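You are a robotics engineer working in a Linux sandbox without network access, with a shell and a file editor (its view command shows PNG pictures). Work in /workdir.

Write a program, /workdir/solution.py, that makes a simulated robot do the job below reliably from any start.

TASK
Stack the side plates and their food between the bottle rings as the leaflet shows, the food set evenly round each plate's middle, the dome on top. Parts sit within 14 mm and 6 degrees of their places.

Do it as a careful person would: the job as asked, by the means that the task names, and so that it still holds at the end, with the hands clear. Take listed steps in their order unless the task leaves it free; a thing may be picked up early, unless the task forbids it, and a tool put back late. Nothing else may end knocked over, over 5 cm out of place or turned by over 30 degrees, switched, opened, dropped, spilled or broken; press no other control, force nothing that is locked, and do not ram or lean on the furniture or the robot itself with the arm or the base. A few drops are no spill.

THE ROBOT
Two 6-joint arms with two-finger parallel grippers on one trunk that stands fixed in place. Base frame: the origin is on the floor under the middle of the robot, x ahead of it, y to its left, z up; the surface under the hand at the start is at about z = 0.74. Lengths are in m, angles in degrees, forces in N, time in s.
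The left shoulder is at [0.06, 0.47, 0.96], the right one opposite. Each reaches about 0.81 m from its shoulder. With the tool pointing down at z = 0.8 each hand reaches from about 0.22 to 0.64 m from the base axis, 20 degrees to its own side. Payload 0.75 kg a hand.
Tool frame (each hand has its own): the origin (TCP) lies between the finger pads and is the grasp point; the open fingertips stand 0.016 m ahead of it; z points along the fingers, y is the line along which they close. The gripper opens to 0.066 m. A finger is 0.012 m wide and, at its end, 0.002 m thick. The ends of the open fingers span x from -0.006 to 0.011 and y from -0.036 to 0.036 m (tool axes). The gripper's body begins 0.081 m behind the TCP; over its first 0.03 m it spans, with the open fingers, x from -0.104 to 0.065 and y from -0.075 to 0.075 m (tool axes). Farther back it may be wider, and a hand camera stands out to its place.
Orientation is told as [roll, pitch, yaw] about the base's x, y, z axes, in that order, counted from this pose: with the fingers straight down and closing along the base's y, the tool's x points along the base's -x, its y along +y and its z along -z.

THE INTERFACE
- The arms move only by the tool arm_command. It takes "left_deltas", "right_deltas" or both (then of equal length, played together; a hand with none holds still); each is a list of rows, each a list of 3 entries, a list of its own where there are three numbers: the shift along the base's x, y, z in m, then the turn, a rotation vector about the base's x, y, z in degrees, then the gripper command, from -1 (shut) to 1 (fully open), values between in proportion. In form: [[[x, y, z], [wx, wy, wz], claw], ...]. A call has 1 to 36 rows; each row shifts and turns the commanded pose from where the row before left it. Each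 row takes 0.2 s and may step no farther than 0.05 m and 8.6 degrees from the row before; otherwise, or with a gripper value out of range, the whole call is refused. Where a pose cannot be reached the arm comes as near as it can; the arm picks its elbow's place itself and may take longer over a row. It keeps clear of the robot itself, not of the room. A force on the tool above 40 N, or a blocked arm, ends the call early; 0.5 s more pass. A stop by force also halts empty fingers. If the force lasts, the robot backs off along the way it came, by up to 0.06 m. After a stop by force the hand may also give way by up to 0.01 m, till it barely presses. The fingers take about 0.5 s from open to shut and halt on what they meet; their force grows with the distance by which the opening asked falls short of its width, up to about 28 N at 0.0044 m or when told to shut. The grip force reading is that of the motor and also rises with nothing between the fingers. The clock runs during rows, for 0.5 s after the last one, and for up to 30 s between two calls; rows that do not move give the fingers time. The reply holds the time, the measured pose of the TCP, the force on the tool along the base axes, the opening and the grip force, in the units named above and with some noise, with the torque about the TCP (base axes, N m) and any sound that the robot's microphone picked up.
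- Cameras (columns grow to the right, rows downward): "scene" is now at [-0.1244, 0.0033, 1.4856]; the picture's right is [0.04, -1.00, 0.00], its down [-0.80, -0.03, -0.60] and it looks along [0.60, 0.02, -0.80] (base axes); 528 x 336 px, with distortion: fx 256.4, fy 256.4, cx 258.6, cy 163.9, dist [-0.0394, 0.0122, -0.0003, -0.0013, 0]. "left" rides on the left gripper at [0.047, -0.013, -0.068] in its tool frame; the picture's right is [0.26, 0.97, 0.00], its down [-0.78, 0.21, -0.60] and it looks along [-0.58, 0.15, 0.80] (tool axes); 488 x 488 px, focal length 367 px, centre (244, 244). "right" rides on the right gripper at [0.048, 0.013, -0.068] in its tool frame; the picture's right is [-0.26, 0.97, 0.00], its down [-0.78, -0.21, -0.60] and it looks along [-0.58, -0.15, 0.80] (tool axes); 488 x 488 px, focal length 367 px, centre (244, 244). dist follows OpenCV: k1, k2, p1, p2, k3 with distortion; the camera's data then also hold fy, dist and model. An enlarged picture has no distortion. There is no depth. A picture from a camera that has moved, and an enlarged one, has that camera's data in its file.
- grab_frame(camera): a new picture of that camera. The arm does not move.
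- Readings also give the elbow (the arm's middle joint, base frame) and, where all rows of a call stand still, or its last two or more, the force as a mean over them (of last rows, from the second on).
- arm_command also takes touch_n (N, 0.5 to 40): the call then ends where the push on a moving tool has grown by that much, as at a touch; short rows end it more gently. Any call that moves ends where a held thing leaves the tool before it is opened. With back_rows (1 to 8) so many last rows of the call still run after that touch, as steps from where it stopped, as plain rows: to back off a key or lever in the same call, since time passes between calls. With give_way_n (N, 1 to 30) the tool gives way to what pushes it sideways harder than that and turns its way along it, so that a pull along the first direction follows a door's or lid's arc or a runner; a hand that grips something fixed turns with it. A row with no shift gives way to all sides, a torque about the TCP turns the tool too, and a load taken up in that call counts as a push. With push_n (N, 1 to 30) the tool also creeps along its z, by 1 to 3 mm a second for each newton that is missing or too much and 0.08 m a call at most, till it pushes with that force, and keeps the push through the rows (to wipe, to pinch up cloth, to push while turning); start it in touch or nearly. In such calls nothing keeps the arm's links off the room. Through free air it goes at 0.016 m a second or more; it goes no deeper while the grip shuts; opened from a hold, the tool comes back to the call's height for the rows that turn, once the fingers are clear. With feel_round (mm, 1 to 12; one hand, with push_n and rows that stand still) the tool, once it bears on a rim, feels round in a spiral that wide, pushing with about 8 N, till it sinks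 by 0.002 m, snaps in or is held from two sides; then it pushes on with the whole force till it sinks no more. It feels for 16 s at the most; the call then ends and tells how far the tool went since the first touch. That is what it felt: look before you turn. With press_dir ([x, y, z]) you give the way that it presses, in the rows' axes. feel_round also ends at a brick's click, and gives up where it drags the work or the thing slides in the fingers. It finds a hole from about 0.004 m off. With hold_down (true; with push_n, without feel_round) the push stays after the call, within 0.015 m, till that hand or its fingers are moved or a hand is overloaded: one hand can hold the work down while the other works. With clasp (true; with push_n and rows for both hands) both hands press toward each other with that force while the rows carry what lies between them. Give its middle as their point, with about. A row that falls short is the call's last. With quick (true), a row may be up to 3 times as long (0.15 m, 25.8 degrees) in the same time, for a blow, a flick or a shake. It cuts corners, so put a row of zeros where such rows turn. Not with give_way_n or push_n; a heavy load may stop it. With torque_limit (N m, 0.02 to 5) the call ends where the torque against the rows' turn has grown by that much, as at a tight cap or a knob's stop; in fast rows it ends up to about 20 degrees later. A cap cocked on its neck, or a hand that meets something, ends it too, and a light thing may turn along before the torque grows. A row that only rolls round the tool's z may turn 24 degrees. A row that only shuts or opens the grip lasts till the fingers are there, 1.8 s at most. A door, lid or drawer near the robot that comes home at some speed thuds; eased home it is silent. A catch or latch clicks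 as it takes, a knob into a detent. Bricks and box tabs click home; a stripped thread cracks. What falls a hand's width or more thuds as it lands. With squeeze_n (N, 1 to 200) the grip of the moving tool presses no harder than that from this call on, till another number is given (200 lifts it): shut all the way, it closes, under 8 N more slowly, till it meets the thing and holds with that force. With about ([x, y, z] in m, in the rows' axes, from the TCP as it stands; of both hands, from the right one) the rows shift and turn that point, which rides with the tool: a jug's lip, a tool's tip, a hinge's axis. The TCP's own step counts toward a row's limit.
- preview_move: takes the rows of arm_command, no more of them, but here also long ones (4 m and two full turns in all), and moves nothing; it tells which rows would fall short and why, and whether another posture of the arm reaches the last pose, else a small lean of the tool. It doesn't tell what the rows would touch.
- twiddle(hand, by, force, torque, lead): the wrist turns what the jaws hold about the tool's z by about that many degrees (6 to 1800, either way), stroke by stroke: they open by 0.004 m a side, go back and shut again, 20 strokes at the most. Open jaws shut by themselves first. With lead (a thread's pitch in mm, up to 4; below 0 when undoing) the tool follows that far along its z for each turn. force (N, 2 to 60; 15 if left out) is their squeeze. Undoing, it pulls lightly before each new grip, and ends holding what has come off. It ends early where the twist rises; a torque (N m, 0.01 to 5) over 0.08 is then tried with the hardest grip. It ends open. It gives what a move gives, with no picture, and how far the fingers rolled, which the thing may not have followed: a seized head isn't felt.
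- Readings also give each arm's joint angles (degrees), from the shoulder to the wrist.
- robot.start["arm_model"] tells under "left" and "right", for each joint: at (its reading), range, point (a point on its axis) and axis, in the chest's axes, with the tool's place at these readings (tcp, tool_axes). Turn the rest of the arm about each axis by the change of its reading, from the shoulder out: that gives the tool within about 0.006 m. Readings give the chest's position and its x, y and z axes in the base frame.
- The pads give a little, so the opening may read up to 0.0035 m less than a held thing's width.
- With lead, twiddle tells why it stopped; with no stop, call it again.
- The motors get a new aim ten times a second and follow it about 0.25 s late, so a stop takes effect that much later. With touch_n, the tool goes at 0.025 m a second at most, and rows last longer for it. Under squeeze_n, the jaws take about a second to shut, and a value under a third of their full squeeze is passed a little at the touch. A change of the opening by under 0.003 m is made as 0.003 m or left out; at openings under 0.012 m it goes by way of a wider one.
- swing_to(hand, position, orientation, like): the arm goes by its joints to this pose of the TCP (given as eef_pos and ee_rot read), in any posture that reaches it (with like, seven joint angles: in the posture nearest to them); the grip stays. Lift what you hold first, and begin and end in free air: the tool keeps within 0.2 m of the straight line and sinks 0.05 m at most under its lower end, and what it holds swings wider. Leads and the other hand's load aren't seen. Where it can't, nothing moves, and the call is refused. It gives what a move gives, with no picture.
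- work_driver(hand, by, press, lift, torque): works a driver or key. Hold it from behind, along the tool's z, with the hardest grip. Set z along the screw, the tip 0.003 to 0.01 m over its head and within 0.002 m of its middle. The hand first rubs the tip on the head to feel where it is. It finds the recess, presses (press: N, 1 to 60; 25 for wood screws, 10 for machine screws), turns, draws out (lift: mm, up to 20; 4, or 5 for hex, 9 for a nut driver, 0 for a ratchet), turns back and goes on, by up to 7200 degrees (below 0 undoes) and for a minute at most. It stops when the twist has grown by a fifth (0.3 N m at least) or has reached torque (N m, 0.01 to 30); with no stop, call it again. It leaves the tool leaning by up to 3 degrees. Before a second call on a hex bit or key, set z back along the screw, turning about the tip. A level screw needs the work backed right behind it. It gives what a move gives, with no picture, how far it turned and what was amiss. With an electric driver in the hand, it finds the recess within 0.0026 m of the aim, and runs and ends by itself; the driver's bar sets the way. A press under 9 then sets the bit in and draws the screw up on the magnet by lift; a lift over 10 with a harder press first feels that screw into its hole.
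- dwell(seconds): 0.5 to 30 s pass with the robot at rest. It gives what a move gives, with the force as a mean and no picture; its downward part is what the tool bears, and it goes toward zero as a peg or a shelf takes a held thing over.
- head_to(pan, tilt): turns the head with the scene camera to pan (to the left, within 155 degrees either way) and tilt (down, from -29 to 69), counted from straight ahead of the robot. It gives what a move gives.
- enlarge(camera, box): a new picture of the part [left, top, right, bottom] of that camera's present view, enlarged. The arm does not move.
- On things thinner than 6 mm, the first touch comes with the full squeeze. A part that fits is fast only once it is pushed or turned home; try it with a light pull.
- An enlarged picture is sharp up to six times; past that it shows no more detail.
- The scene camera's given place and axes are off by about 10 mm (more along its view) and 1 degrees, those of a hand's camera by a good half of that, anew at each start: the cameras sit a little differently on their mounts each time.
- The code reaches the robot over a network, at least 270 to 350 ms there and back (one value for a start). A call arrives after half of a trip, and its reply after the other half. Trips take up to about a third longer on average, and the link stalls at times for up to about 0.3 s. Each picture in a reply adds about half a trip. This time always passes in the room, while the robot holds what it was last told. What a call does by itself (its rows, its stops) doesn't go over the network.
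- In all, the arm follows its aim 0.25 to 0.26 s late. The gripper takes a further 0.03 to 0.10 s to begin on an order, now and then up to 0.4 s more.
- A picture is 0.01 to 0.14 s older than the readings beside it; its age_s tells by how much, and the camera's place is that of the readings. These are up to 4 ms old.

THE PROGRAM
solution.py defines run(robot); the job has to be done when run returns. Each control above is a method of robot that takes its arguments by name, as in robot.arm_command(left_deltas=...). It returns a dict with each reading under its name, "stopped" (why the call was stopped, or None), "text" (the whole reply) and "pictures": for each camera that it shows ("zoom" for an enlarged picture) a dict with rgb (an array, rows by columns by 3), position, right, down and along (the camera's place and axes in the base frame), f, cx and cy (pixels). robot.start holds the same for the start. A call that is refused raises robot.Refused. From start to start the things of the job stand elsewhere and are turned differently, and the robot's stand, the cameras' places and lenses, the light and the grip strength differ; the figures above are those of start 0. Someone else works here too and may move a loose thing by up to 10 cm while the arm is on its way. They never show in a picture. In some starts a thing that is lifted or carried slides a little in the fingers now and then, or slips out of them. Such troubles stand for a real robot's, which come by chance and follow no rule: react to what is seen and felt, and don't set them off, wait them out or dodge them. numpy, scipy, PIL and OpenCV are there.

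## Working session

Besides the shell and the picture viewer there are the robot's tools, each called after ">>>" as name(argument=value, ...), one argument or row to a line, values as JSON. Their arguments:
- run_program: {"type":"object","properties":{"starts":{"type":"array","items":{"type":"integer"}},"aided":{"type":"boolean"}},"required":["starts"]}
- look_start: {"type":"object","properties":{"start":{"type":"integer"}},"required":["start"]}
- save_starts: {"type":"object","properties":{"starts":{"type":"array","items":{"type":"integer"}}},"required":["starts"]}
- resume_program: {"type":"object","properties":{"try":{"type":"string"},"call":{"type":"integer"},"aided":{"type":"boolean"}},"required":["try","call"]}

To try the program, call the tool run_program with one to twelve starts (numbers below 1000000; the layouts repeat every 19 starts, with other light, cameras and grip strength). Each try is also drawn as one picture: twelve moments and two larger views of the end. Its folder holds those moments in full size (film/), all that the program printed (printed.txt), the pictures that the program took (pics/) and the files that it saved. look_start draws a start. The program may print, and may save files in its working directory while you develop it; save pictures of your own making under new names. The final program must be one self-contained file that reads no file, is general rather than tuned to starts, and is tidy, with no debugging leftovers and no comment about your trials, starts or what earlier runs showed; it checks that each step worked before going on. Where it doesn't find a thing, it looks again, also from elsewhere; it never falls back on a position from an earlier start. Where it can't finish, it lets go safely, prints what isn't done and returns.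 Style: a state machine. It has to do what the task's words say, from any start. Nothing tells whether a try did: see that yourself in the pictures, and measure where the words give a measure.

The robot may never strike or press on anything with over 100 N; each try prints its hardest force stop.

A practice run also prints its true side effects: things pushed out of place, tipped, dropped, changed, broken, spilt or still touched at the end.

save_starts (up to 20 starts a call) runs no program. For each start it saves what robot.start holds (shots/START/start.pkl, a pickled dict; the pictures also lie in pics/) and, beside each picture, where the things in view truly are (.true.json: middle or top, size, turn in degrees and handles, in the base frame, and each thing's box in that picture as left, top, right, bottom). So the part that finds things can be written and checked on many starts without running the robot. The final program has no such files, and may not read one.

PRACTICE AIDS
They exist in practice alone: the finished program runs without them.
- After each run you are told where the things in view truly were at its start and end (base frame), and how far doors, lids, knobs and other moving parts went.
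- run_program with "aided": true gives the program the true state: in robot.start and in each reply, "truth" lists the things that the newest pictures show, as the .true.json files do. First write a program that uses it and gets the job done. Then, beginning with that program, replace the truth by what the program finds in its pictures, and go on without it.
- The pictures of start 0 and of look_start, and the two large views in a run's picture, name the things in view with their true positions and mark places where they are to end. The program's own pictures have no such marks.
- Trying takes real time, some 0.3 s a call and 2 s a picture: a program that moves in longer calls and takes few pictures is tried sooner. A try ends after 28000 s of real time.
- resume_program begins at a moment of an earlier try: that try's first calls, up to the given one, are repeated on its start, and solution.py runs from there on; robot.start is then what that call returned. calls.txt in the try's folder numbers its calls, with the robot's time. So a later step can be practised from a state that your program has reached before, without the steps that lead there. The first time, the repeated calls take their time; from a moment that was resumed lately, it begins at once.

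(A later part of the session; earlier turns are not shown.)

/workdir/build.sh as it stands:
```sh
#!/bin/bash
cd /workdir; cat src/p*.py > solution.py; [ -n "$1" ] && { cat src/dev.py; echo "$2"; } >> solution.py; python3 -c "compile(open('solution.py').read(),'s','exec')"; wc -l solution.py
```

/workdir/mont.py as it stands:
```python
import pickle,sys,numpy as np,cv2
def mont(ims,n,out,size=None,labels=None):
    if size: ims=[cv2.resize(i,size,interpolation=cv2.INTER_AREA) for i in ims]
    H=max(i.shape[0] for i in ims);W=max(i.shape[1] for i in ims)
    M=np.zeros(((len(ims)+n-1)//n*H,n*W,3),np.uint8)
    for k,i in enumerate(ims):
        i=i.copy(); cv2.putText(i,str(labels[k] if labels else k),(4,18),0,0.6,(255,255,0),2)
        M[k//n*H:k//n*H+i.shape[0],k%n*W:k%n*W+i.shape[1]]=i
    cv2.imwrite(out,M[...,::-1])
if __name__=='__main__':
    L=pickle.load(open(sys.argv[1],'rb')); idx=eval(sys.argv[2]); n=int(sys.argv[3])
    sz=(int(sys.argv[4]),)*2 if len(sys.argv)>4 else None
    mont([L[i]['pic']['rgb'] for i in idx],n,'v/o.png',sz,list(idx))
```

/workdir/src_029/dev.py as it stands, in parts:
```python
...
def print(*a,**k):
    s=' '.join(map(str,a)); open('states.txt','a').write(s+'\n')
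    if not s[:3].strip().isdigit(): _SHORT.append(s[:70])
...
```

>>> run_program(
  starts=[247,242,205,208],
  aided=true,
)

```text
start 247: the program ran to its end; ended at 1887 s after 1018 calls; force stops 0; side effects: none; picture: runs/031_start247/film.png
truly, at the start (base frame, m): navy side plate middle [0.574, -0.143, 0.75], turned -88.0 degrees; pale blue side plate middle [0.58, 0.109, 0.75], turned -91.0 degrees; patterned side plate middle [0.69, -0.382, 0.75], turned -89.0 degrees; bottle ring middle [0.46, 0.328, 0.77], turned -84.0 degrees; bottle ring middle [0.372, 0.134, 0.77], turned -93.0 degrees; bottle dome middle [0.447, -0.439, 0.792], turned 107.0 degrees; apple piece middle [0.407, -0.063, 0.764], turned -94.0 degrees; apple piece middle [0.351, -0.065, 0.764], turned -94.0 degrees; apple piece middle [0.412, -0.148, 0.764], turned -88.0 degrees; brownie middle [0.299, -0.131, 0.758], turned 86.0 degrees; brownie middle [0.433, -0.294, 0.76], turned -157.0 degrees; mini pepper middle [0.354, -0.215, 0.761], turned 5.0 degrees; mini pepper middle [0.311, -0.295, 0.752], turned 112.0 degrees; snack board middle [0.381, -0.154, 0.745], turned -88.0 degrees
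truly, at the end (base frame, m): navy side plate middle [0.534, -0.611, 0.75], turned 169.0 degrees; pale blue side plate middle [0.532, -0.609, 0.816], turned -167.0 degrees; patterned side plate middle [0.535, -0.61, 0.882], turned -99.0 degrees; bottle ring middle [0.533, -0.61, 0.842], turned -90.0 degrees; bottle ring middle [0.533, -0.609, 0.776], turned 90.0 degrees; bottle dome middle [0.534, -0.612, 0.93], turned 90.0 degrees; apple piece middle [0.505, -0.625, 0.76], turned -58.0 degrees; apple piece middle [0.534, -0.579, 0.76], turned -179.0 degrees; brownie middle [0.51, -0.609, 0.825], turned -90.0 degrees; mini pepper middle [0.555, -0.611, 0.889], turned -91.0 degrees; mini pepper middle [0.514, -0.611, 0.89], turned 88.0 degrees
carry (apple piece): stopped in row 20 (right hand): the held thing le | carry (bottle ring): FORCED | carry (pale blue plate): FORCED | carry (brownie): FORCED | carry (patterned plate): FORCED | carry (pepper): FORCED | carry (dome): FORCED | The stack is complete. | moves 25 mishaps 9 calls 1019 sim 1884.2 real 2092

start 242: the program ran to its end; ended at 1898 s after 1096 calls; force stops 0; side effects: none; picture: runs/031_start242/film.png
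truly, at the start (base frame, m): navy side plate middle [0.536, -0.095, 0.75], turned 178.0 degrees; pale blue side plate middle [0.538, 0.169, 0.75], turned -98.0 degrees; patterned side plate middle [0.575, -0.346, 0.75], turned -96.0 degrees; bottle ring middle [0.328, 0.318, 0.77], turned -82.0 degrees; bottle ring middle [0.327, 0.116, 0.77], turned -93.0 degrees; bottle dome middle [0.377, -0.407, 0.792], turned -176.0 degrees; apple piece middle [0.36, -0.012, 0.764], turned -97.0 degrees; apple piece middle [0.304, -0.011, 0.764], turned -97.0 degrees; apple piece middle [0.36, -0.097, 0.764], turned -92.0 degrees; brownie middle [0.299, -0.126, 0.763], turned 13.0 degrees; brownie middle [0.359, -0.187, 0.763], turned -86.0 degrees; mini pepper middle [0.288, -0.195, 0.761], turned 167.0 degrees; mini pepper middle [0.383, -0.291, 0.751], turned -10.0 degrees; snack board middle [0.329, -0.101, 0.745], turned -91.0 degrees
truly, at the end (base frame, m): navy side plate middle [0.535, 0.403, 0.75], turned 23.0 degrees; pale blue side plate middle [0.535, 0.404, 0.816], turned -59.0 degrees; patterned side plate middle [0.532, 0.406, 0.882], turned -33.0 degrees; bottle ring middle [0.536, 0.403, 0.842], turned -91.0 degrees; bottle ring middle [0.533, 0.401, 0.776], turned 89.0 degrees; bottle dome middle [0.534, 0.404, 0.93], turned 0.0 degrees; apple piece middle [0.508, 0.389, 0.76], turned -58.0 degrees; brownie middle [0.51, 0.404, 0.825], turned -90.0 degrees; mini pepper middle [0.555, 0.406, 0.889], turned -90.0 degrees; mini pepper middle [0.514, 0.407, 0.89], turned 91.0 degrees
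carry (apple piece): stopped in row 16 (right hand): the held thing le | carry (bottle ring): FORCED | carry (pale blue plate): FORCED | carry (brownie): FORCED | carry (patterned plate): FORCED | carry (pepper): FORCED | carry (dome): FORCED | The stack is complete. | moves 28 mishaps 10 calls 1097 sim 1896.2 real 2127

start 205: the program ran to its end; ended at 1791 s after 1031 calls; force stops 0; side effects: none; picture: runs/031_start205/film.png
truly, at the start (base frame, m): navy side plate middle [0.581, -0.022, 0.75], turned -89.0 degrees; pale blue side plate middle [0.602, 0.267, 0.75], turned -101.0 degrees; patterned side plate middle [0.638, -0.309, 0.75], turned -71.0 degrees; bottle ring middle [0.381, 0.401, 0.77], turned 176.0 degrees; bottle ring middle [0.387, 0.218, 0.77], turned -78.0 degrees; bottle dome middle [0.412, -0.324, 0.792], turned -89.0 degrees; apple piece middle [0.418, 0.019, 0.764], turned -93.0 degrees; apple piece middle [0.362, 0.017, 0.764], turned -93.0 degrees; apple piece middle [0.424, -0.066, 0.764], turned -88.0 degrees; brownie middle [0.348, -0.066, 0.763], turned -77.0 degrees; brownie middle [0.438, -0.188, 0.763], turned 101.0 degrees; mini pepper middle [0.314, -0.28, 0.751], turned -94.0 degrees; mini pepper middle [0.301, 0.055, 0.751], turned 78.0 degrees; snack board middle [0.393, -0.072, 0.745], turned -87.0 degrees
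truly, at the end (base frame, m): navy side plate middle [0.518, -0.502, 0.75], turned 125.0 degrees; pale blue side plate middle [0.517, -0.5, 0.816], turned 97.0 degrees; patterned side plate middle [0.517, -0.503, 0.882], turned -104.0 degrees; bottle ring middle [0.52, -0.5, 0.842], turned 0.0 degrees; bottle ring middle [0.516, -0.501, 0.776], turned 90.0 degrees; bottle dome middle [0.519, -0.504, 0.93], turned -90.0 degrees; apple piece middle [0.49, -0.519, 0.76], turned -58.0 degrees; apple piece middle [0.516, -0.471, 0.76], turned -179.0 degrees; brownie middle [0.497, -0.501, 0.825], turned -91.0 degrees; mini pepper middle [0.541, -0.502, 0.889], turned -90.0 degrees; mini pepper middle [0.496, -0.503, 0.889], turned 90.0 degrees
carry (bottle ring): FORCED | carry (pale blue plate): FORCED | carry (brownie): FORCED | carry (patterned plate): FORCED | carry (patterned plate): stopped in row 15 (right hand): the held thin | carry (pepper): FORCED | carry (dome): FORCED | The stack is complete. | moves 25 mishaps 9 calls 1032 sim 1788.4 real 2026

start 208: the program ran to its end; ended at 1799 s after 993 calls; force stops 0; side effects: none; picture: runs/031_start208/film.png
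truly, at the start (base frame, m): navy side plate middle [0.585, -0.144, 0.75], turned -167.0 degrees; pale blue side plate middle [0.591, 0.151, 0.75], turned -94.0 degrees; patterned side plate middle [0.625, -0.42, 0.75], turned -3.0 degrees; bottle ring middle [0.389, 0.244, 0.77], turned -93.0 degrees; bottle ring middle [0.37, 0.086, 0.77], turned -89.0 degrees; bottle dome middle [0.381, -0.448, 0.792], turned -79.0 degrees; apple piece middle [0.398, -0.063, 0.764], turned -92.0 degrees; apple piece middle [0.342, -0.067, 0.764], turned -92.0 degrees; apple piece middle [0.405, -0.148, 0.764], turned -87.0 degrees; brownie middle [0.305, -0.144, 0.762], turned 48.0 degrees; brownie middle [0.432, -0.241, 0.763], turned -85.0 degrees; mini pepper middle [0.349, -0.217, 0.761], turned 7.0 degrees; mini pepper middle [0.312, -0.284, 0.758], turned -151.0 degrees; snack board middle [0.374, -0.155, 0.745], turned -86.0 degrees
truly, at the end (base frame, m): navy side plate middle [0.505, -0.61, 0.75], turned 108.0 degrees; pale blue side plate middle [0.505, -0.611, 0.816], turned 148.0 degrees; patterned side plate middle [0.505, -0.608, 0.882], turned -37.0 degrees; bottle ring middle [0.505, -0.609, 0.842], turned -89.0 degrees; bottle ring middle [0.506, -0.609, 0.776], turned -180.0 degrees; bottle dome middle [0.506, -0.611, 0.93], turned -90.0 degrees; apple piece middle [0.483, -0.629, 0.76], turned -61.0 degrees; apple piece middle [0.504, -0.58, 0.76], turned -180.0 degrees; brownie middle [0.48, -0.611, 0.825], turned -90.0 degrees; mini pepper middle [0.528, -0.61, 0.889], turned -90.0 degrees; mini pepper middle [0.483, -0.611, 0.889], turned 93.0 degrees
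carry (bottle ring): FORCED | carry (pale blue plate): FORCED | carry (brownie): FORCED | carry (patterned plate): FORCED | carry (pepper): FORCED | carry (dome): FORCED | carry (dome): stopped in row 27 (right hand): the held thing left the  | The stack is complete. | moves 23 mishaps 9 calls 994 sim 1797.0 real 2052
```

```bash
cd /workdir && grep -hv '^ *[0-9]' runs/031_*/states.txt | grep -v 'FORCED\|^   ' | cut -c1-120; ./build.sh && rm -rf src_032 && cp -r src src_032 && awk 'length>100' solution.py | wc -l
```

```text
carry (patterned plate): stopped in row 15 (right hand): the held thing left the tool; the commanded pose is now the mea
The stack is complete.
moves 25 mishaps 9 calls 1032 sim 1788.4 real 2026
carry (dome): stopped in row 27 (right hand): the held thing left the tool; the commanded pose is now the measured one
The stack is complete.
moves 23 mishaps 9 calls 994 sim 1797.0 real 2052
carry (apple piece): stopped in row 9 (left hand): the held thing left the tool; the commanded pose is now the measured 
carry (apple piece): stopped in row 16 (right hand): the held thing left the tool; the commanded pose is now the measure
The stack is complete.
moves 28 mishaps 10 calls 1097 sim 1896.2 real 2127
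carry (apple piece): stopped in row 20 (right hand): the held thing left the tool; the commanded pose is now the measure
The stack is complete.
moves 25 mishaps 9 calls 1019 sim 1884.2 real 2092
2506 solution.py
0
```

>>> run_program(
  starts=[254,255,256,257,258,259,260,261,262,263,264,265],
)

```text
start 254: the program ran to its end; ended at 1162 s after 634 calls; force stops 0; side effects: none; picture: runs/032_start254/film.png
truly, at the start (base frame, m): navy side plate middle [0.604, -0.098, 0.75], turned -92.0 degrees; pale blue side plate middle [0.588, 0.146, 0.75], turned -107.0 degrees; patterned side plate middle [0.686, -0.362, 0.75], turned -98.0 degrees; bottle ring middle [0.37, 0.277, 0.77], turned -93.0 degrees; bottle ring middle [0.385, 0.104, 0.77], turned -94.0 degrees; bottle dome middle [0.422, -0.398, 0.792], turned -97.0 degrees; apple piece middle [0.43, -0.047, 0.764], turned -98.0 degrees; apple piece middle [0.374, -0.045, 0.764], turned -98.0 degrees; apple piece middle [0.428, -0.132, 0.764], turned -93.0 degrees; brownie middle [0.324, -0.108, 0.76], turned 175.0 degrees; brownie middle [0.437, -0.247, 0.763], turned 160.0 degrees; mini pepper middle [0.365, -0.194, 0.761], turned 1.0 degrees; mini pepper middle [0.342, -0.251, 0.761], turned 161.0 degrees; snack board middle [0.397, -0.136, 0.745], turned -92.0 degrees
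truly, at the end (base frame, m): navy side plate middle [0.522, -0.592, 0.75], turned 141.0 degrees; pale blue side plate middle [0.522, -0.59, 0.816], turned 90.0 degrees; patterned side plate middle [0.521, -0.593, 0.882], turned -137.0 degrees; bottle ring middle [0.524, -0.59, 0.842], turned 89.0 degrees; bottle ring middle [0.52, -0.589, 0.776], turned -180.0 degrees; bottle dome middle [0.523, -0.593, 0.93], turned -91.0 degrees; apple piece middle [0.496, -0.605, 0.76], turned -58.0 degrees; apple piece middle [0.521, -0.561, 0.76], turned 180.0 degrees; brownie middle [0.499, -0.59, 0.825], turned -91.0 degrees; mini pepper middle [0.546, -0.593, 0.889], turned -91.0 degrees; mini pepper middle [0.504, -0.594, 0.889], turned 89.0 degrees
The stack is complete.

start 255: the program ran to its end; ended at 1136 s after 611 calls; force stops 0; side effects: none; picture: runs/032_start255/film.png
truly, at the start (base frame, m): navy side plate middle [0.591, -0.128, 0.75], turned -94.0 degrees; pale blue side plate middle [0.585, 0.11, 0.75], turned -72.0 degrees; patterned side plate middle [0.605, -0.494, 0.75], turned -15.0 degrees; bottle ring middle [0.494, 0.329, 0.77], turned -75.0 degrees; bottle ring middle [0.367, 0.099, 0.77], turned -91.0 degrees; bottle dome middle [0.39, -0.437, 0.792], turned -86.0 degrees; apple piece middle [0.412, -0.065, 0.764], turned -95.0 degrees; apple piece middle [0.356, -0.065, 0.764], turned -95.0 degrees; apple piece middle [0.477, -0.323, 0.754], turned -87.0 degrees; brownie middle [0.404, -0.145, 0.763], turned -176.0 degrees; brownie middle [0.585, -0.275, 0.753], turned -71.0 degrees; mini pepper middle [0.354, -0.215, 0.761], turned 4.0 degrees; mini pepper middle [0.339, -0.272, 0.761], turned -34.0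 degrees; snack board middle [0.383, -0.155, 0.745], turned -90.0 degrees
truly, at the end (base frame, m): navy side plate middle [0.431, -0.611, 0.75], turned 140.0 degrees; pale blue side plate middle [0.434, -0.611, 0.816], turned -170.0 degrees; patterned side plate middle [0.43, -0.611, 0.882], turned -55.0 degrees; bottle ring middle [0.433, -0.608, 0.842], turned -89.0 degrees; bottle ring middle [0.43, -0.61, 0.776], turned 90.0 degrees; bottle dome middle [0.43, -0.613, 0.93], turned -90.0 degrees; apple piece middle [0.403, -0.626, 0.76], turned -60.0 degrees; apple piece middle [0.429, -0.58, 0.76], turned -180.0 degrees; brownie middle [0.409, -0.612, 0.825], turned -91.0 degrees; mini pepper middle [0.454, -0.612, 0.889], turned -90.0 degrees; mini pepper middle [0.411, -0.613, 0.889], turned 90.0 degrees
The stack is complete.

start 256: the program ran to its end; ended at 1187 s after 678 calls; force stops 0; side effects: none; picture: runs/032_start256/film.png
truly, at the start (base frame, m): navy side plate middle [0.577, 0.021, 0.75], turned -86.0 degrees; pale blue side plate middle [0.574, 0.312, 0.75], turned -91.0 degrees; patterned side plate middle [0.615, -0.252, 0.75], turned -143.0 degrees; bottle ring middle [0.376, 0.407, 0.77], turned -81.0 degrees; bottle ring middle [0.382, 0.233, 0.77], turned -103.0 degrees; bottle dome middle [0.387, -0.268, 0.792], turned -78.0 degrees; apple piece middle [0.424, 0.088, 0.764], turned -100.0 degrees; apple piece middle [0.368, 0.092, 0.764], turned -100.0 degrees; apple piece middle [0.419, 0.003, 0.764], turned -95.0 degrees; brownie middle [0.338, 0.013, 0.763], turned -27.0 degrees; brownie middle [0.443, -0.143, 0.76], turned -77.0 degrees; mini pepper middle [0.354, -0.057, 0.761], turned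 -1.0 degrees; mini pepper middle [0.351, -0.105, 0.761], turned 2.0 degrees; snack board middle [0.388, 0.001, 0.745], turned -94.0 degrees
truly, at the end (base frame, m): navy side plate middle [0.495, -0.453, 0.75], turned 132.0 degrees; pale blue side plate middle [0.496, -0.454, 0.816], turned -156.0 degrees; patterned side plate middle [0.495, -0.453, 0.882], turned 178.0 degrees; bottle ring middle [0.494, -0.453, 0.776], turned -90.0 degrees; bottle ring middle [0.495, -0.452, 0.842], turned -90.0 degrees; bottle dome middle [0.498, -0.452, 0.93], turned -90.0 degrees; apple piece middle [0.469, -0.467, 0.76], turned -61.0 degrees; apple piece middle [0.495, -0.423, 0.76], turned -178.0 degrees; brownie middle [0.473, -0.454, 0.825], turned -90.0 degrees; mini pepper middle [0.474, -0.453, 0.889], turned 90.0 degrees; mini pepper middle [0.516, -0.454, 0.889], turned -91.0 degrees
The stack is complete.

start 257: the program ran to its end; ended at 1324 s after 718 calls; force stops 0; side effects: none; picture: runs/032_start257/film.png
truly, at the start (base frame, m): navy side plate middle [0.588, 0.015, 0.75], turned -104.0 degrees; pale blue side plate middle [0.594, 0.271, 0.75], turned -86.0 degrees; patterned side plate middle [0.6, -0.277, 0.75], turned -76.0 degrees; bottle ring middle [0.393, 0.391, 0.77], turned -85.0 degrees; bottle ring middle [0.379, 0.223, 0.77], turned -95.0 degrees; bottle dome middle [0.388, -0.256, 0.792], turned -81.0 degrees; apple piece middle [0.412, 0.085, 0.764], turned -95.0 degrees; apple piece middle [0.356, 0.085, 0.764], turned -95.0 degrees; apple piece middle [0.414, 0.0, 0.764], turned -90.0 degrees; brownie middle [0.306, 0.008, 0.759], turned -68.0 degrees; brownie middle [0.431, -0.15, 0.758], turned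 5.0 degrees; mini pepper middle [0.354, -0.065, 0.761], turned 4.0 degrees; mini pepper middle [0.354, -0.113, 0.761], turned 7.0 degrees; snack board middle [0.383, -0.005, 0.745], turned -90.0 degrees
truly, at the end (base frame, m): navy side plate middle [0.455, -0.449, 0.75], turned 99.0 degrees; pale blue side plate middle [0.454, -0.449, 0.816], turned -139.0 degrees; patterned side plate middle [0.452, -0.449, 0.882], turned -106.0 degrees; bottle ring middle [0.455, -0.447, 0.776], turned -180.0 degrees; bottle ring middle [0.453, -0.448, 0.842], turned -90.0 degrees; bottle dome middle [0.456, -0.449, 0.93], turned -90.0 degrees; apple piece middle [0.427, -0.464, 0.76], turned -60.0 degrees; apple piece middle [0.453, -0.419, 0.76], turned -180.0 degrees; brownie middle [0.433, -0.45, 0.825], turned -90.0 degrees; mini pepper middle [0.432, -0.45, 0.889], turned 91.0 degrees; mini pepper middle [0.476, -0.449, 0.889], turned -90.0 degrees
The stack is complete.

start 258: the program ran to its end; ended at 1256 s after 670 calls; force stops 0; side effects: none; picture: runs/032_start258/film.png
truly, at the start (base frame, m): navy side plate middle [0.551, -0.148, 0.75], turned -92.0 degrees; pale blue side plate middle [0.532, 0.102, 0.75], turned -78.0 degrees; patterned side plate middle [0.581, -0.468, 0.75], turned -84.0 degrees; bottle ring middle [0.326, 0.228, 0.77], turned -88.0 degrees; bottle ring middle [0.322, 0.011, 0.77], turned -95.0 degrees; bottle dome middle [0.337, -0.56, 0.792], turned -48.0 degrees; apple piece middle [0.363, -0.116, 0.764], turned -96.0 degrees; apple piece middle [0.307, -0.116, 0.764], turned -96.0 degrees; apple piece middle [0.365, -0.201, 0.764], turned -90.0 degrees; brownie middle [0.288, -0.194, 0.763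], turned 56.0 degrees; brownie middle [0.365, -0.291, 0.763], turned -85.0 degrees; mini pepper middle [0.568, -0.304, 0.751], turned 11.0 degrees; mini pepper middle [0.294, -0.277, 0.761], turned 87.0 degrees; snack board middle [0.333, -0.205, 0.745], turned -90.0 degrees
truly, at the end (base frame, m): navy side plate middle [0.495, -0.663, 0.75], turned 173.0 degrees; pale blue side plate middle [0.498, -0.666, 0.816], turned 157.0 degrees; patterned side plate middle [0.487, -0.662, 0.882], turned -106.0 degrees; bottle ring middle [0.495, -0.666, 0.842], turned -90.0 degrees; bottle ring middle [0.495, -0.662, 0.776], turned -180.0 degrees; bottle dome middle [0.493, -0.665, 0.93], turned -1.0 degrees; apple piece middle [0.47, -0.678, 0.76], turned -60.0 degrees; apple piece middle [0.496, -0.634, 0.76], turned -180.0 degrees; brownie middle [0.473, -0.664, 0.825], turned 90.0 degrees; mini pepper middle [0.512, -0.664, 0.889], turned -90.0 degrees; mini pepper middle [0.472, -0.664, 0.889], turned 93.0 degrees; snack board middle [0.333, -0.206, 0.745], turned -90.0 degrees
carry (apple piece): stopped in row 26 (right hand): the held thing left the tool; the commanded pose is now the measured one
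carry (apple piece): stopped in row 17 (right hand): the held thing left the tool; the commanded pose is now the measured one
The stack is complete.

start 259: the program ran to its end; ended at 1166 s after 622 calls; force stops 0; side effects: none; picture: runs/032_start259/film.png
truly, at the start (base frame, m): navy side plate middle [0.591, -0.136, 0.75], turned -101.0 degrees; pale blue side plate middle [0.603, 0.124, 0.75], turned -96.0 degrees; patterned side plate middle [0.65, -0.379, 0.75], turned -84.0 degrees; bottle ring middle [0.391, 0.297, 0.77], turned -107.0 degrees; bottle ring middle [0.388, 0.104, 0.77], turned -68.0 degrees; bottle dome middle [0.395, -0.489, 0.792], turned 173.0 degrees; apple piece middle [0.42, -0.049, 0.764], turned -94.0 degrees; apple piece middle [0.364, -0.051, 0.764], turned -94.0 degrees; apple piece middle [0.425, -0.134, 0.764], turned -89.0 degrees; brownie middle [0.324, -0.148, 0.761], turned 29.0 degrees; brownie middle [0.435, -0.255, 0.763], turned 78.0 degrees; mini pepper middle [0.366, -0.201, 0.761], turned 5.0 degrees; mini pepper middle [0.341, -0.266, 0.761], turned 55.0 degrees; snack board middle [0.393, -0.14, 0.745], turned -88.0 degrees
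truly, at the end (base frame, m): navy side plate middle [0.567, -0.585, 0.75], turned 180.0 degrees; pale blue side plate middle [0.566, -0.584, 0.816], turned -178.0 degrees; patterned side plate middle [0.569, -0.587, 0.882], turned -119.0 degrees; bottle ring middle [0.567, -0.584, 0.842], turned -180.0 degrees; bottle ring middle [0.567, -0.584, 0.776], turned -180.0 degrees; bottle dome middle [0.569, -0.586, 0.93], turned -90.0 degrees; apple piece middle [0.542, -0.6, 0.76], turned -59.0 degrees; apple piece middle [0.566, -0.554, 0.76], turned -179.0 degrees; brownie middle [0.544, -0.584, 0.825], turned -91.0 degrees; brownie middle [0.589, -0.584, 0.825], turned 90.0 degrees; mini pepper middle [0.592, -0.588, 0.889], turned -90.0 degrees; mini pepper middle [0.548, -0.586, 0.889], turned 90.0 degrees
The stack is complete.

start 260: the program ran to its end; ended at 1312 s after 728 calls; force stops 0; side effects: none; picture: runs/032_start260/film.png
truly, at the start (base frame, m): navy side plate middle [0.535, 0.037, 0.75], turned 166.0 degrees; pale blue side plate middle [0.543, 0.276, 0.75], turned -92.0 degrees; patterned side plate middle [0.563, -0.297, 0.75], turned 179.0 degrees; bottle ring middle [0.387, 0.454, 0.77], turned -90.0 degrees; bottle ring middle [0.323, 0.253, 0.77], turned -93.0 degrees; bottle dome middle [0.332, -0.275, 0.792], turned 152.0 degrees; apple piece middle [0.355, 0.073, 0.764], turned -95.0 degrees; apple piece middle [0.299, 0.072, 0.764], turned -95.0 degrees; apple piece middle [0.359, -0.012, 0.764], turned -89.0 degrees; brownie middle [0.282, 0.001, 0.763], turned -7.0 degrees; brownie middle [0.36, -0.102, 0.763], turned -84.0 degrees; mini pepper middle [0.299, -0.078, 0.761], turned 4.0 degrees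; mini pepper middle [0.3, -0.126, 0.761], turned 7.0 degrees; snack board middle [0.327, -0.018, 0.745], turned -89.0 degrees
truly, at the end (base frame, m): navy side plate middle [0.431, -0.47, 0.75], turned 2.0 degrees; pale blue side plate middle [0.434, -0.47, 0.816], turned 163.0 degrees; patterned side plate middle [0.431, -0.468, 0.882], turned 142.0 degrees; bottle ring middle [0.434, -0.47, 0.776], turned -90.0 degrees; bottle ring middle [0.435, -0.47, 0.842], turned 1.0 degrees; bottle dome middle [0.431, -0.47, 0.93], turned 91.0 degrees; apple piece middle [0.407, -0.487, 0.76], turned -59.0 degrees; apple piece middle [0.432, -0.441, 0.76], turned -178.0 degrees; brownie middle [0.409, -0.469, 0.825], turned 91.0 degrees; mini pepper middle [0.414, -0.469, 0.889], turned 90.0 degrees; mini pepper middle [0.456, -0.47, 0.889], turned -90.0 degrees
lift (navy plate): stopped in row 7 (right hand): the held thing left the tool; the commanded pose is now the measured one
The stack is complete.

start 261: the program ran to its end; ended at 1280 s after 715 calls; force stops 0; side effects: none; picture: runs/032_start261/film.png
truly, at the start (base frame, m): navy side plate middle [0.536, -0.095, 0.75], turned 178.0 degrees; pale blue side plate middle [0.538, 0.169, 0.75], turned -98.0 degrees; patterned side plate middle [0.575, -0.346, 0.75], turned -96.0 degrees; bottle ring middle [0.328, 0.318, 0.77], turned -82.0 degrees; bottle ring middle [0.327, 0.116, 0.77], turned -93.0 degrees; bottle dome middle [0.377, -0.407, 0.792], turned -176.0 degrees; apple piece middle [0.36, -0.012, 0.764], turned -97.0 degrees; apple piece middle [0.304, -0.011, 0.764], turned -97.0 degrees; apple piece middle [0.36, -0.097, 0.764], turned -92.0 degrees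; brownie middle [0.299, -0.126, 0.763], turned 13.0 degrees; brownie middle [0.359, -0.187, 0.763], turned -86.0 degrees; mini pepper middle [0.288, -0.195, 0.761], turned 167.0 degrees; mini pepper middle [0.383, -0.291, 0.751], turned -10.0 degrees; snack board middle [0.329, -0.101, 0.745], turned -91.0 degrees
truly, at the end (base frame, m): navy side plate middle [0.518, 0.396, 0.75], turned -50.0 degrees; pale blue side plate middle [0.518, 0.394, 0.816], turned -58.0 degrees; patterned side plate middle [0.518, 0.395, 0.882], turned -41.0 degrees; bottle ring middle [0.517, 0.394, 0.842], turned -90.0 degrees; bottle ring middle [0.518, 0.393, 0.776], turned 0.0 degrees; bottle dome middle [0.519, 0.396, 0.93], turned 0.0 degrees; apple piece middle [0.491, 0.383, 0.76], turned -59.0 degrees; brownie middle [0.496, 0.393, 0.825], turned -91.0 degrees; mini pepper middle [0.54, 0.396, 0.889], turned -88.0 degrees; mini pepper middle [0.499, 0.395, 0.89], turned 89.0 degrees
The stack is complete.

start 262: the program ran to its end; ended at 1279 s after 694 calls; force stops 0; side effects: none; picture: runs/032_start262/film.png
truly, at the start (base frame, m): navy side plate middle [0.581, -0.022, 0.75], turned -89.0 degrees; pale blue side plate middle [0.602, 0.266, 0.75], turned -101.0 degrees; patterned side plate middle [0.637, -0.309, 0.75], turned -71.0 degrees; bottle ring middle [0.381, 0.401, 0.77], turned 176.0 degrees; bottle ring middle [0.387, 0.218, 0.77], turned -78.0 degrees; bottle dome middle [0.412, -0.324, 0.792], turned -89.0 degrees; apple piece middle [0.418, 0.019, 0.764], turned -93.0 degrees; apple piece middle [0.362, 0.016, 0.764], turned -93.0 degrees; apple piece middle [0.424, -0.066, 0.764], turned -88.0 degrees;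 brownie middle [0.348, -0.066, 0.763], turned -77.0 degrees; brownie middle [0.438, -0.188, 0.763], turned 101.0 degrees; mini pepper middle [0.314, -0.28, 0.751], turned -94.0 degrees; mini pepper middle [0.301, 0.055, 0.751], turned 78.0 degrees; snack board middle [0.393, -0.072, 0.745], turned -87.0 degrees
truly, at the end (base frame, m): navy side plate middle [0.519, -0.506, 0.75], turned 137.0 degrees; pale blue side plate middle [0.515, -0.504, 0.816], turned 51.0 degrees; patterned side plate middle [0.52, -0.509, 0.882], turned -107.0 degrees; bottle ring middle [0.516, -0.504, 0.842], turned 0.0 degrees; bottle ring middle [0.519, -0.505, 0.776], turned 90.0 degrees; bottle dome middle [0.521, -0.507, 0.93], turned -91.0 degrees; apple piece middle [0.495, -0.524, 0.76], turned -61.0 degrees; apple piece middle [0.518, -0.473, 0.76], turned -180.0 degrees; brownie middle [0.494, -0.502, 0.825], turned 90.0 degrees; mini pepper middle [0.54, -0.507, 0.889], turned -91.0 degrees; mini pepper middle [0.498, -0.508, 0.889], turned 91.0 degrees
The stack is complete.

start 263: the program ran to its end; ended at 1249 s after 653 calls; force stops 0; side effects: none; picture: runs/032_start263/film.png
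truly, at the start (base frame, m): navy side plate middle [0.609, -0.105, 0.75], turned -91.0 degrees; pale blue side plate middle [0.578, 0.137, 0.75], turned -85.0 degrees; patterned side plate middle [0.626, -0.418, 0.75], turned 31.0 degrees; bottle ring middle [0.374, 0.258, 0.77], turned -98.0 degrees; bottle ring middle [0.39, 0.081, 0.77], turned -92.0 degrees; bottle dome middle [0.406, -0.403, 0.792], turned -98.0 degrees; apple piece middle [0.418, -0.068, 0.764], turned -96.0 degrees; apple piece middle [0.362, -0.067, 0.764], turned -96.0 degrees; apple piece middle [0.419, -0.153, 0.764], turned -91.0 degrees; brownie middle [0.357, -0.151, 0.763], turned -91.0 degrees; brownie middle [0.418, -0.243, 0.763], turned -86.0 degrees; mini pepper middle [0.333, -0.211, 0.761], turned 160.0 degrees; mini pepper middle [0.362, -0.28, 0.761], turned 90.0 degrees; snack board middle [0.387, -0.157, 0.745], turned -91.0 degrees
truly, at the end (base frame, m): navy side plate middle [0.482, -0.597, 0.75], turned 139.0 degrees; pale blue side plate middle [0.479, -0.593, 0.816], turned 173.0 degrees; patterned side plate middle [0.479, -0.595, 0.882], turned -7.0 degrees; bottle ring middle [0.481, -0.593, 0.842], turned -88.0 degrees; bottle ring middle [0.481, -0.596, 0.776], turned -180.0 degrees; bottle dome middle [0.482, -0.596, 0.93], turned -87.0 degrees; apple piece middle [0.456, -0.613, 0.76], turned -60.0 degrees; apple piece middle [0.483, -0.568, 0.76], turned -179.0 degrees; brownie middle [0.457, -0.596, 0.825], turned -90.0 degrees; mini pepper middle [0.46, -0.597, 0.889], turned 91.0 degrees; mini pepper middle [0.502, -0.594, 0.889], turned -89.0 degrees
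carry (apple piece): stopped in row 16 (right hand): the held thing left the tool; the commanded pose is now the measured one
The stack is complete.

start 264: the program ran to its end; ended at 1215 s after 631 calls; force stops 0; side effects: none; picture: runs/032_start264/film.png
truly, at the start (base frame, m): navy side plate middle [0.587, -0.168, 0.75], turned -78.0 degrees; pale blue side plate middle [0.586, 0.071, 0.75], turned -176.0 degrees; patterned side plate middle [0.618, -0.414, 0.75], turned 0.0 degrees; bottle ring middle [0.49, 0.294, 0.77], turned -100.0 degrees; bottle ring middle [0.398, 0.131, 0.77], turned -95.0 degrees; bottle dome middle [0.41, -0.46, 0.792], turned -95.0 degrees; apple piece middle [0.412, -0.06, 0.764], turned -102.0 degrees; apple piece middle [0.357, -0.054, 0.764], turned -102.0 degrees; apple piece middle [0.405, -0.144, 0.764], turned -97.0 degrees; brownie middle [0.339, -0.151, 0.763], turned -178.0 degrees; brownie middle [0.407, -0.262, 0.763], turned 7.0 degrees; mini pepper middle [0.338, -0.203, 0.761], turned -3.0 degrees; mini pepper middle [0.332, -0.319, 0.751], turned -97.0 degrees; snack board middle [0.373, -0.146, 0.745], turned -96.0 degrees
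truly, at the end (base frame, m): navy side plate middle [0.534, -0.619, 0.75], turned -166.0 degrees; pale blue side plate middle [0.533, -0.619, 0.816], turned 65.0 degrees; patterned side plate middle [0.533, -0.619, 0.882], turned -25.0 degrees; bottle ring middle [0.533, -0.617, 0.842], turned 91.0 degrees; bottle ring middle [0.533, -0.619, 0.776], turned -90.0 degrees; bottle dome middle [0.535, -0.62, 0.93], turned -90.0 degrees; apple piece middle [0.508, -0.634, 0.76], turned -60.0 degrees; apple piece middle [0.533, -0.589, 0.76], turned -180.0 degrees; brownie middle [0.511, -0.618, 0.825], turned 90.0 degrees; brownie middle [0.555, -0.618, 0.825], turned -90.0 degrees; mini pepper middle [0.513, -0.62, 0.889], turned 91.0 degrees; mini pepper middle [0.555, -0.62, 0.889], turned -91.0 degrees
The stack is complete.

start 265: the program ran to its end; ended at 1190 s after 635 calls; force stops 0; side effects: none; picture: runs/032_start265/film.png
truly, at the start (base frame, m): navy side plate middle [0.585, -0.144, 0.75], turned -167.0 degrees; pale blue side plate middle [0.591, 0.151, 0.75], turned -94.0 degrees; patterned side plate middle [0.625, -0.42, 0.75], turned -3.0 degrees; bottle ring middle [0.389, 0.244, 0.77], turned -93.0 degrees; bottle ring middle [0.37, 0.086, 0.77], turned -89.0 degrees; bottle dome middle [0.381, -0.448, 0.792], turned -79.0 degrees; apple piece middle [0.398, -0.063, 0.764], turned -92.0 degrees; apple piece middle [0.342, -0.067, 0.764], turned -92.0 degrees; apple piece middle [0.405, -0.148, 0.764], turned -87.0 degrees; brownie middle [0.305, -0.144, 0.762], turned 48.0 degrees; brownie middle [0.432, -0.241, 0.763], turned -85.0 degrees; mini pepper middle [0.349, -0.217, 0.761], turned 7.0 degrees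; mini pepper middle [0.312, -0.284, 0.758], turned -151.0 degrees; snack board middle [0.374, -0.155, 0.745], turned -86.0 degrees
truly, at the end (base frame, m): navy side plate middle [0.511, -0.608, 0.75], turned 106.0 degrees; pale blue side plate middle [0.511, -0.608, 0.816], turned 144.0 degrees; patterned side plate middle [0.508, -0.608, 0.882], turned -36.0 degrees; bottle ring middle [0.511, -0.606, 0.842], turned -89.0 degrees; bottle ring middle [0.51, -0.609, 0.776], turned 180.0 degrees; bottle dome middle [0.511, -0.607, 0.93], turned -90.0 degrees; apple piece middle [0.486, -0.624, 0.76], turned -60.0 degrees; apple piece middle [0.511, -0.58, 0.76], turned -180.0 degrees; brownie middle [0.49, -0.609, 0.825], turned -91.0 degrees; mini pepper middle [0.532, -0.609, 0.889], turned -89.0 degrees; mini pepper middle [0.491, -0.607, 0.889], turned 91.0 degrees
The stack is complete.
```

```bash
cd /workdir && cat > mk_a.py <<'E'
import sys,re
N={'n':'navy side plate','b':'pale blue side plate','p':'patterned side plate','r':'bottle ring','d':'bottle dome','a':'apple piece','w':'brownie','m':'mini pepper'}
for line in sys.stdin:
    run,*items=line.split()
    out=[]
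    for it in items:
        x,y,z,t=map(float,it[1:].split(','))
        out.append(f'{N[it[0]]} middle [{x/1e3}, {y/1e3}, {z/1e3}], turned {t} degrees')
    print(run,'; '.join(out))
E
python3 mk_a.py > a5.txt <<'E'
032_start254 n522,-592,750,0 b522,-590,816,0 p521,-593,882,0 r524,-590,842,89 r520,-589,776,-180 d523,-593,930,-91 a496,-605,760,-58 a521,-561,760,180 w499,-590,825,-91 m546,-593,889,-91 m504,-594,889,89
032_start255 n431,-611,750,0 b434,-611,816,0 p430,-611,882,0 r433,-608,842,-89 r430,-610,776,90 d430,-613,930,-90 a403,-626,760,-60 a429,-580,760,-180 w409,-612,825,-91 m454,-612,889,-90 m411,-613,889,90
032_start256 n495,-453,750,0 b496,-454,816,0 p495,-453,882,0 r494,-453,776,-90 r495,-452,842,-90 d498,-452,930,-90 a469,-467,760,-61 a495,-423,760,-178 w473,-454,825,-90 m474,-453,889,90 m516,-454,889,-91
032_start257 n455,-449,750,0 b454,-449,816,0 p452,-449,882,0 r455,-447,776,-180 r453,-448,842,-90 d456,-449,930,-90 a427,-464,760,-60 a453,-419,760,-180 w433,-450,825,-90 m432,-450,889,91 m476,-449,889,-90
032_start258 n495,-663,750,0 b498,-666,816,0 p487,-662,882,0 r495,-666,842,-90 r495,-662,776,-180 d493,-665,930,-1 a470,-678,760,-60 a496,-634,760,-180 w473,-664,825,90 m512,-664,889,-90 m472,-664,889,93
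032_start259 n567,-585,750,0 b566,-584,816,0 p569,-587,882,0 r567,-584,842,-180 r567,-584,776,-180 d569,-586,930,-90 a542,-600,760,-59 a566,-554,760,-179 w544,-584,825,-91 w589,-584,825,90 m592,-588,889,-90 m548,-586,889,90
032_start260 n431,-470,750,0 b434,-470,816,0 p431,-468,882,0 r434,-470,776,-90 r435,-470,842,1 d431,-470,930,91 a407,-487,760,-59 a432,-441,760,-178 w409,-469,825,91 m414,-469,889,90 m456,-470,889,-90
032_start261 n518,396,750,0 b518,394,816,0 p518,395,882,0 r517,394,842,-90 r518,393,776,0 d519,396,930,0 a491,383,760,-59 w496,393,825,-91 m540,396,889,-88 m499,395,890,89
032_start262 n519,-506,750,0 b515,-504,816,0 p520,-509,882,0 r516,-504,842,0 r519,-505,776,90 d521,-507,930,-91 a495,-524,760,-61 a518,-473,760,-180 w494,-502,825,90 m540,-507,889,-91 m498,-508,889,91
032_start263 n482,-597,750,0 b479,-593,816,0 p479,-595,882,0 r481,-593,842,-88 r481,-596,776,-180 d482,-596,930,-87 a456,-613,760,-60 a483,-568,760,-179 w457,-596,825,-90 m460,-597,889,91 m502,-594,889,-89
032_start264 n534,-619,750,0 b533,-619,816,0 p533,-619,882,0 r533,-617,842,91 r533,-619,776,-90 d535,-620,930,-90 a508,-634,760,-60 a533,-589,760,-180 w511,-618,825,90 w555,-618,825,-90 m513,-620,889,91 m555,-620,889,-91
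032_start265 n511,-608,750,0 b511,-608,816,0 p508,-608,882,0 r511,-606,842,-89 r510,-609,776,180 d511,-607,930,-90 a486,-624,760,-60 a511,-580,760,-180 w490,-609,825,-91 m532,-609,889,-89 m491,-607,889,91
E
python3 vf.py a5.txt v/vf32.png; python3 -c "
import cv2; im=cv2.imread('v/vf32.png'); cv2.imwrite('v/vf32s.png',cv2.resize(im,(1260,1260),interpolation=cv2.INTER_AREA))"
```

```text
032_start254 listed 11: worst 3.6 mm 2 deg | apple q0.84 H2mm/2 1mm/1 2mm/2 | brown q0.76 H2mm/1 2mm/2 |
032_start255 listed 11: worst 3.6 mm 1 deg | apple q0.88 H2mm/0 1mm/2 2mm/0 | brown q0.81 H5mm/3 2mm/2 |
032_start256 listed 11: worst 3.2 mm 2 deg | apple q0.87 H1mm/1 1mm/1 1mm/0 | brown q0.77 H3mm/1 4mm/2 |
032_start257 listed 11: worst 3.0 mm 1 deg | apple q0.88 H4mm/1 1mm/1 2mm/0 | brown q0.75 H2mm/2 4mm/3 |
032_start258 listed 11: worst 8.1 mm 3 deg | apple q0.82 H5mm/2 2mm/1 2mm/1 | brown q0.75 H3mm/1 3mm/3 |
032_start259 listed 12: worst 5.0 mm 1 deg | apple q0.85 H3mm/1 1mm/0 1mm/1 | brown q0.72 1mm/2 2mm/3 |
032_start260 listed 11: worst 4.1 mm 2 deg | apple q0.88 H3mm/0 2mm/0 2mm/0 | brown q0.78 H8mm/1 2mm/1 |
032_start261 listed 10: worst 3.2 mm 2 deg | apple q0.73 H1mm/2 H1mm/1 2mm/3 | brown q0.71 H4mm/1 3mm/0 |
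032_start262 listed 11: worst 4.5 mm 1 deg | apple q0.88 H1mm/0 3mm/0 4mm/1 | brown q0.73 H2mm/1 2mm/2 |
032_start263 listed 11: worst 5.0 mm 3 deg | apple q0.82 H1mm/2 2mm/0 1mm/0 | brown q0.76 H2mm/0 1mm/2 |
032_start264 listed 12: worst 2.2 mm 1 deg | apple q0.86 H3mm/1 1mm/1 1mm/1 | brown q0.73 2mm/1 1mm/2 |
032_start265 listed 11: worst 3.0 mm 1 deg | apple q0.79 H1mm/1 2mm/1 1mm/1 | brown q0.74 H4mm/3 3mm/3 |
```

View /workdir/v/vf32s.png

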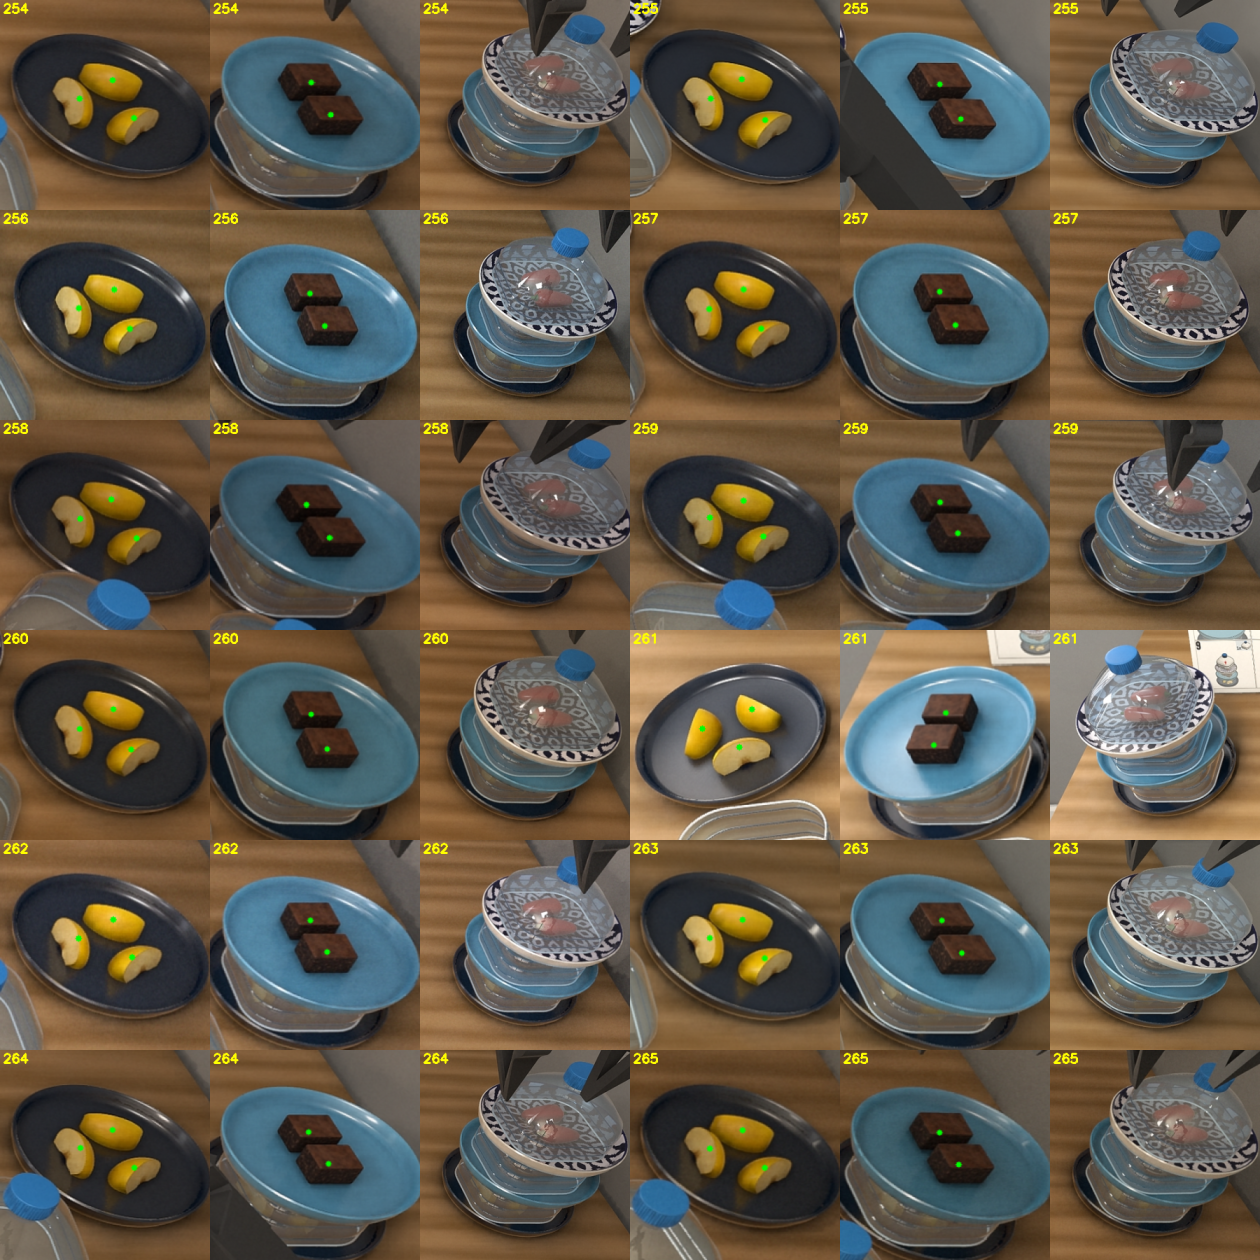

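View /workdir/runs/032_start258/film.png

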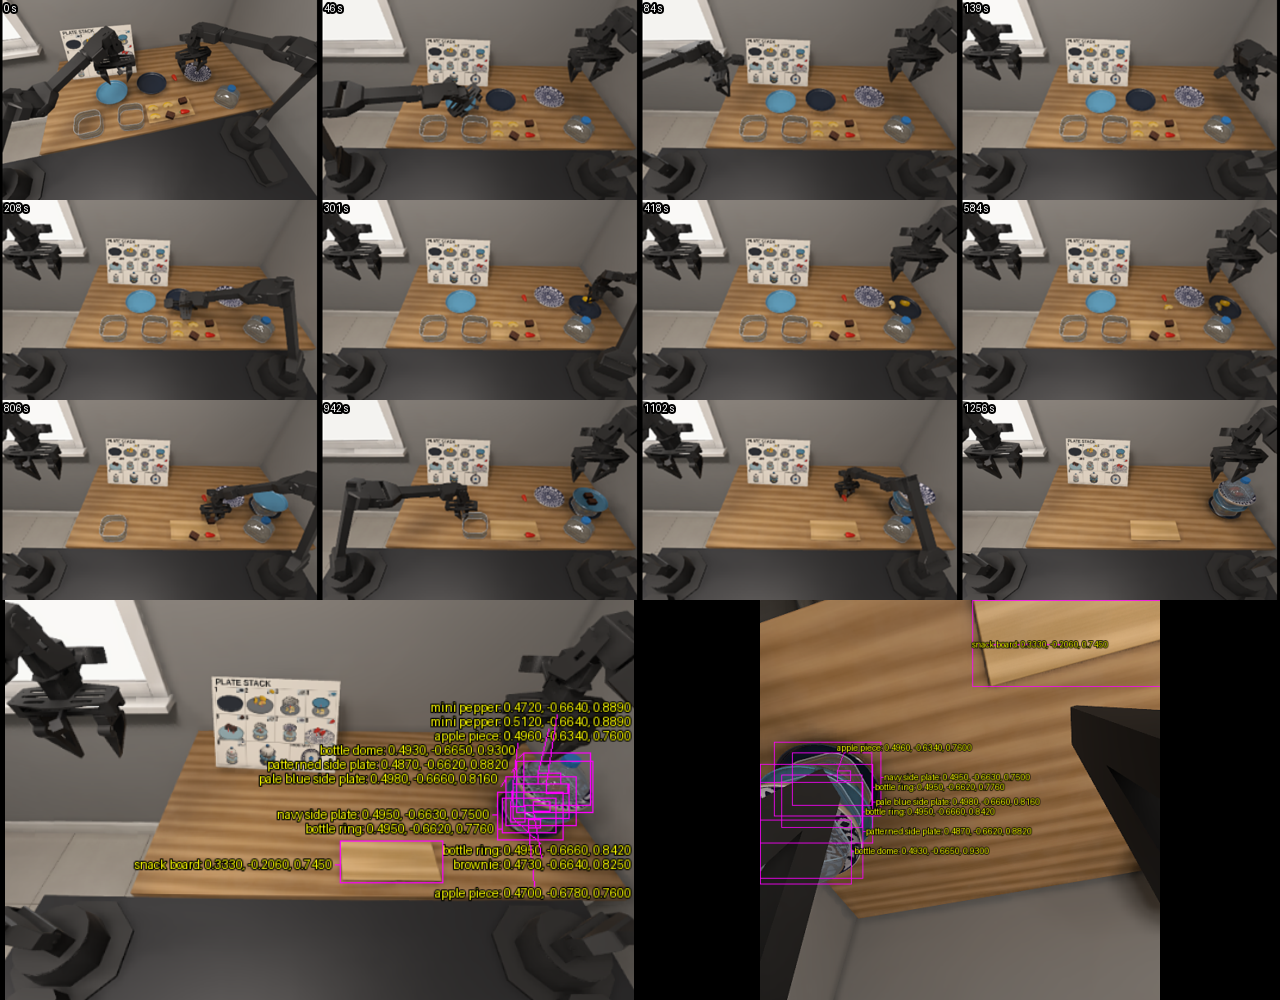

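```bash
cd /workdir; cat src_032/p*.py | cmp - solution.py && echo identical
```

```text
identical
```

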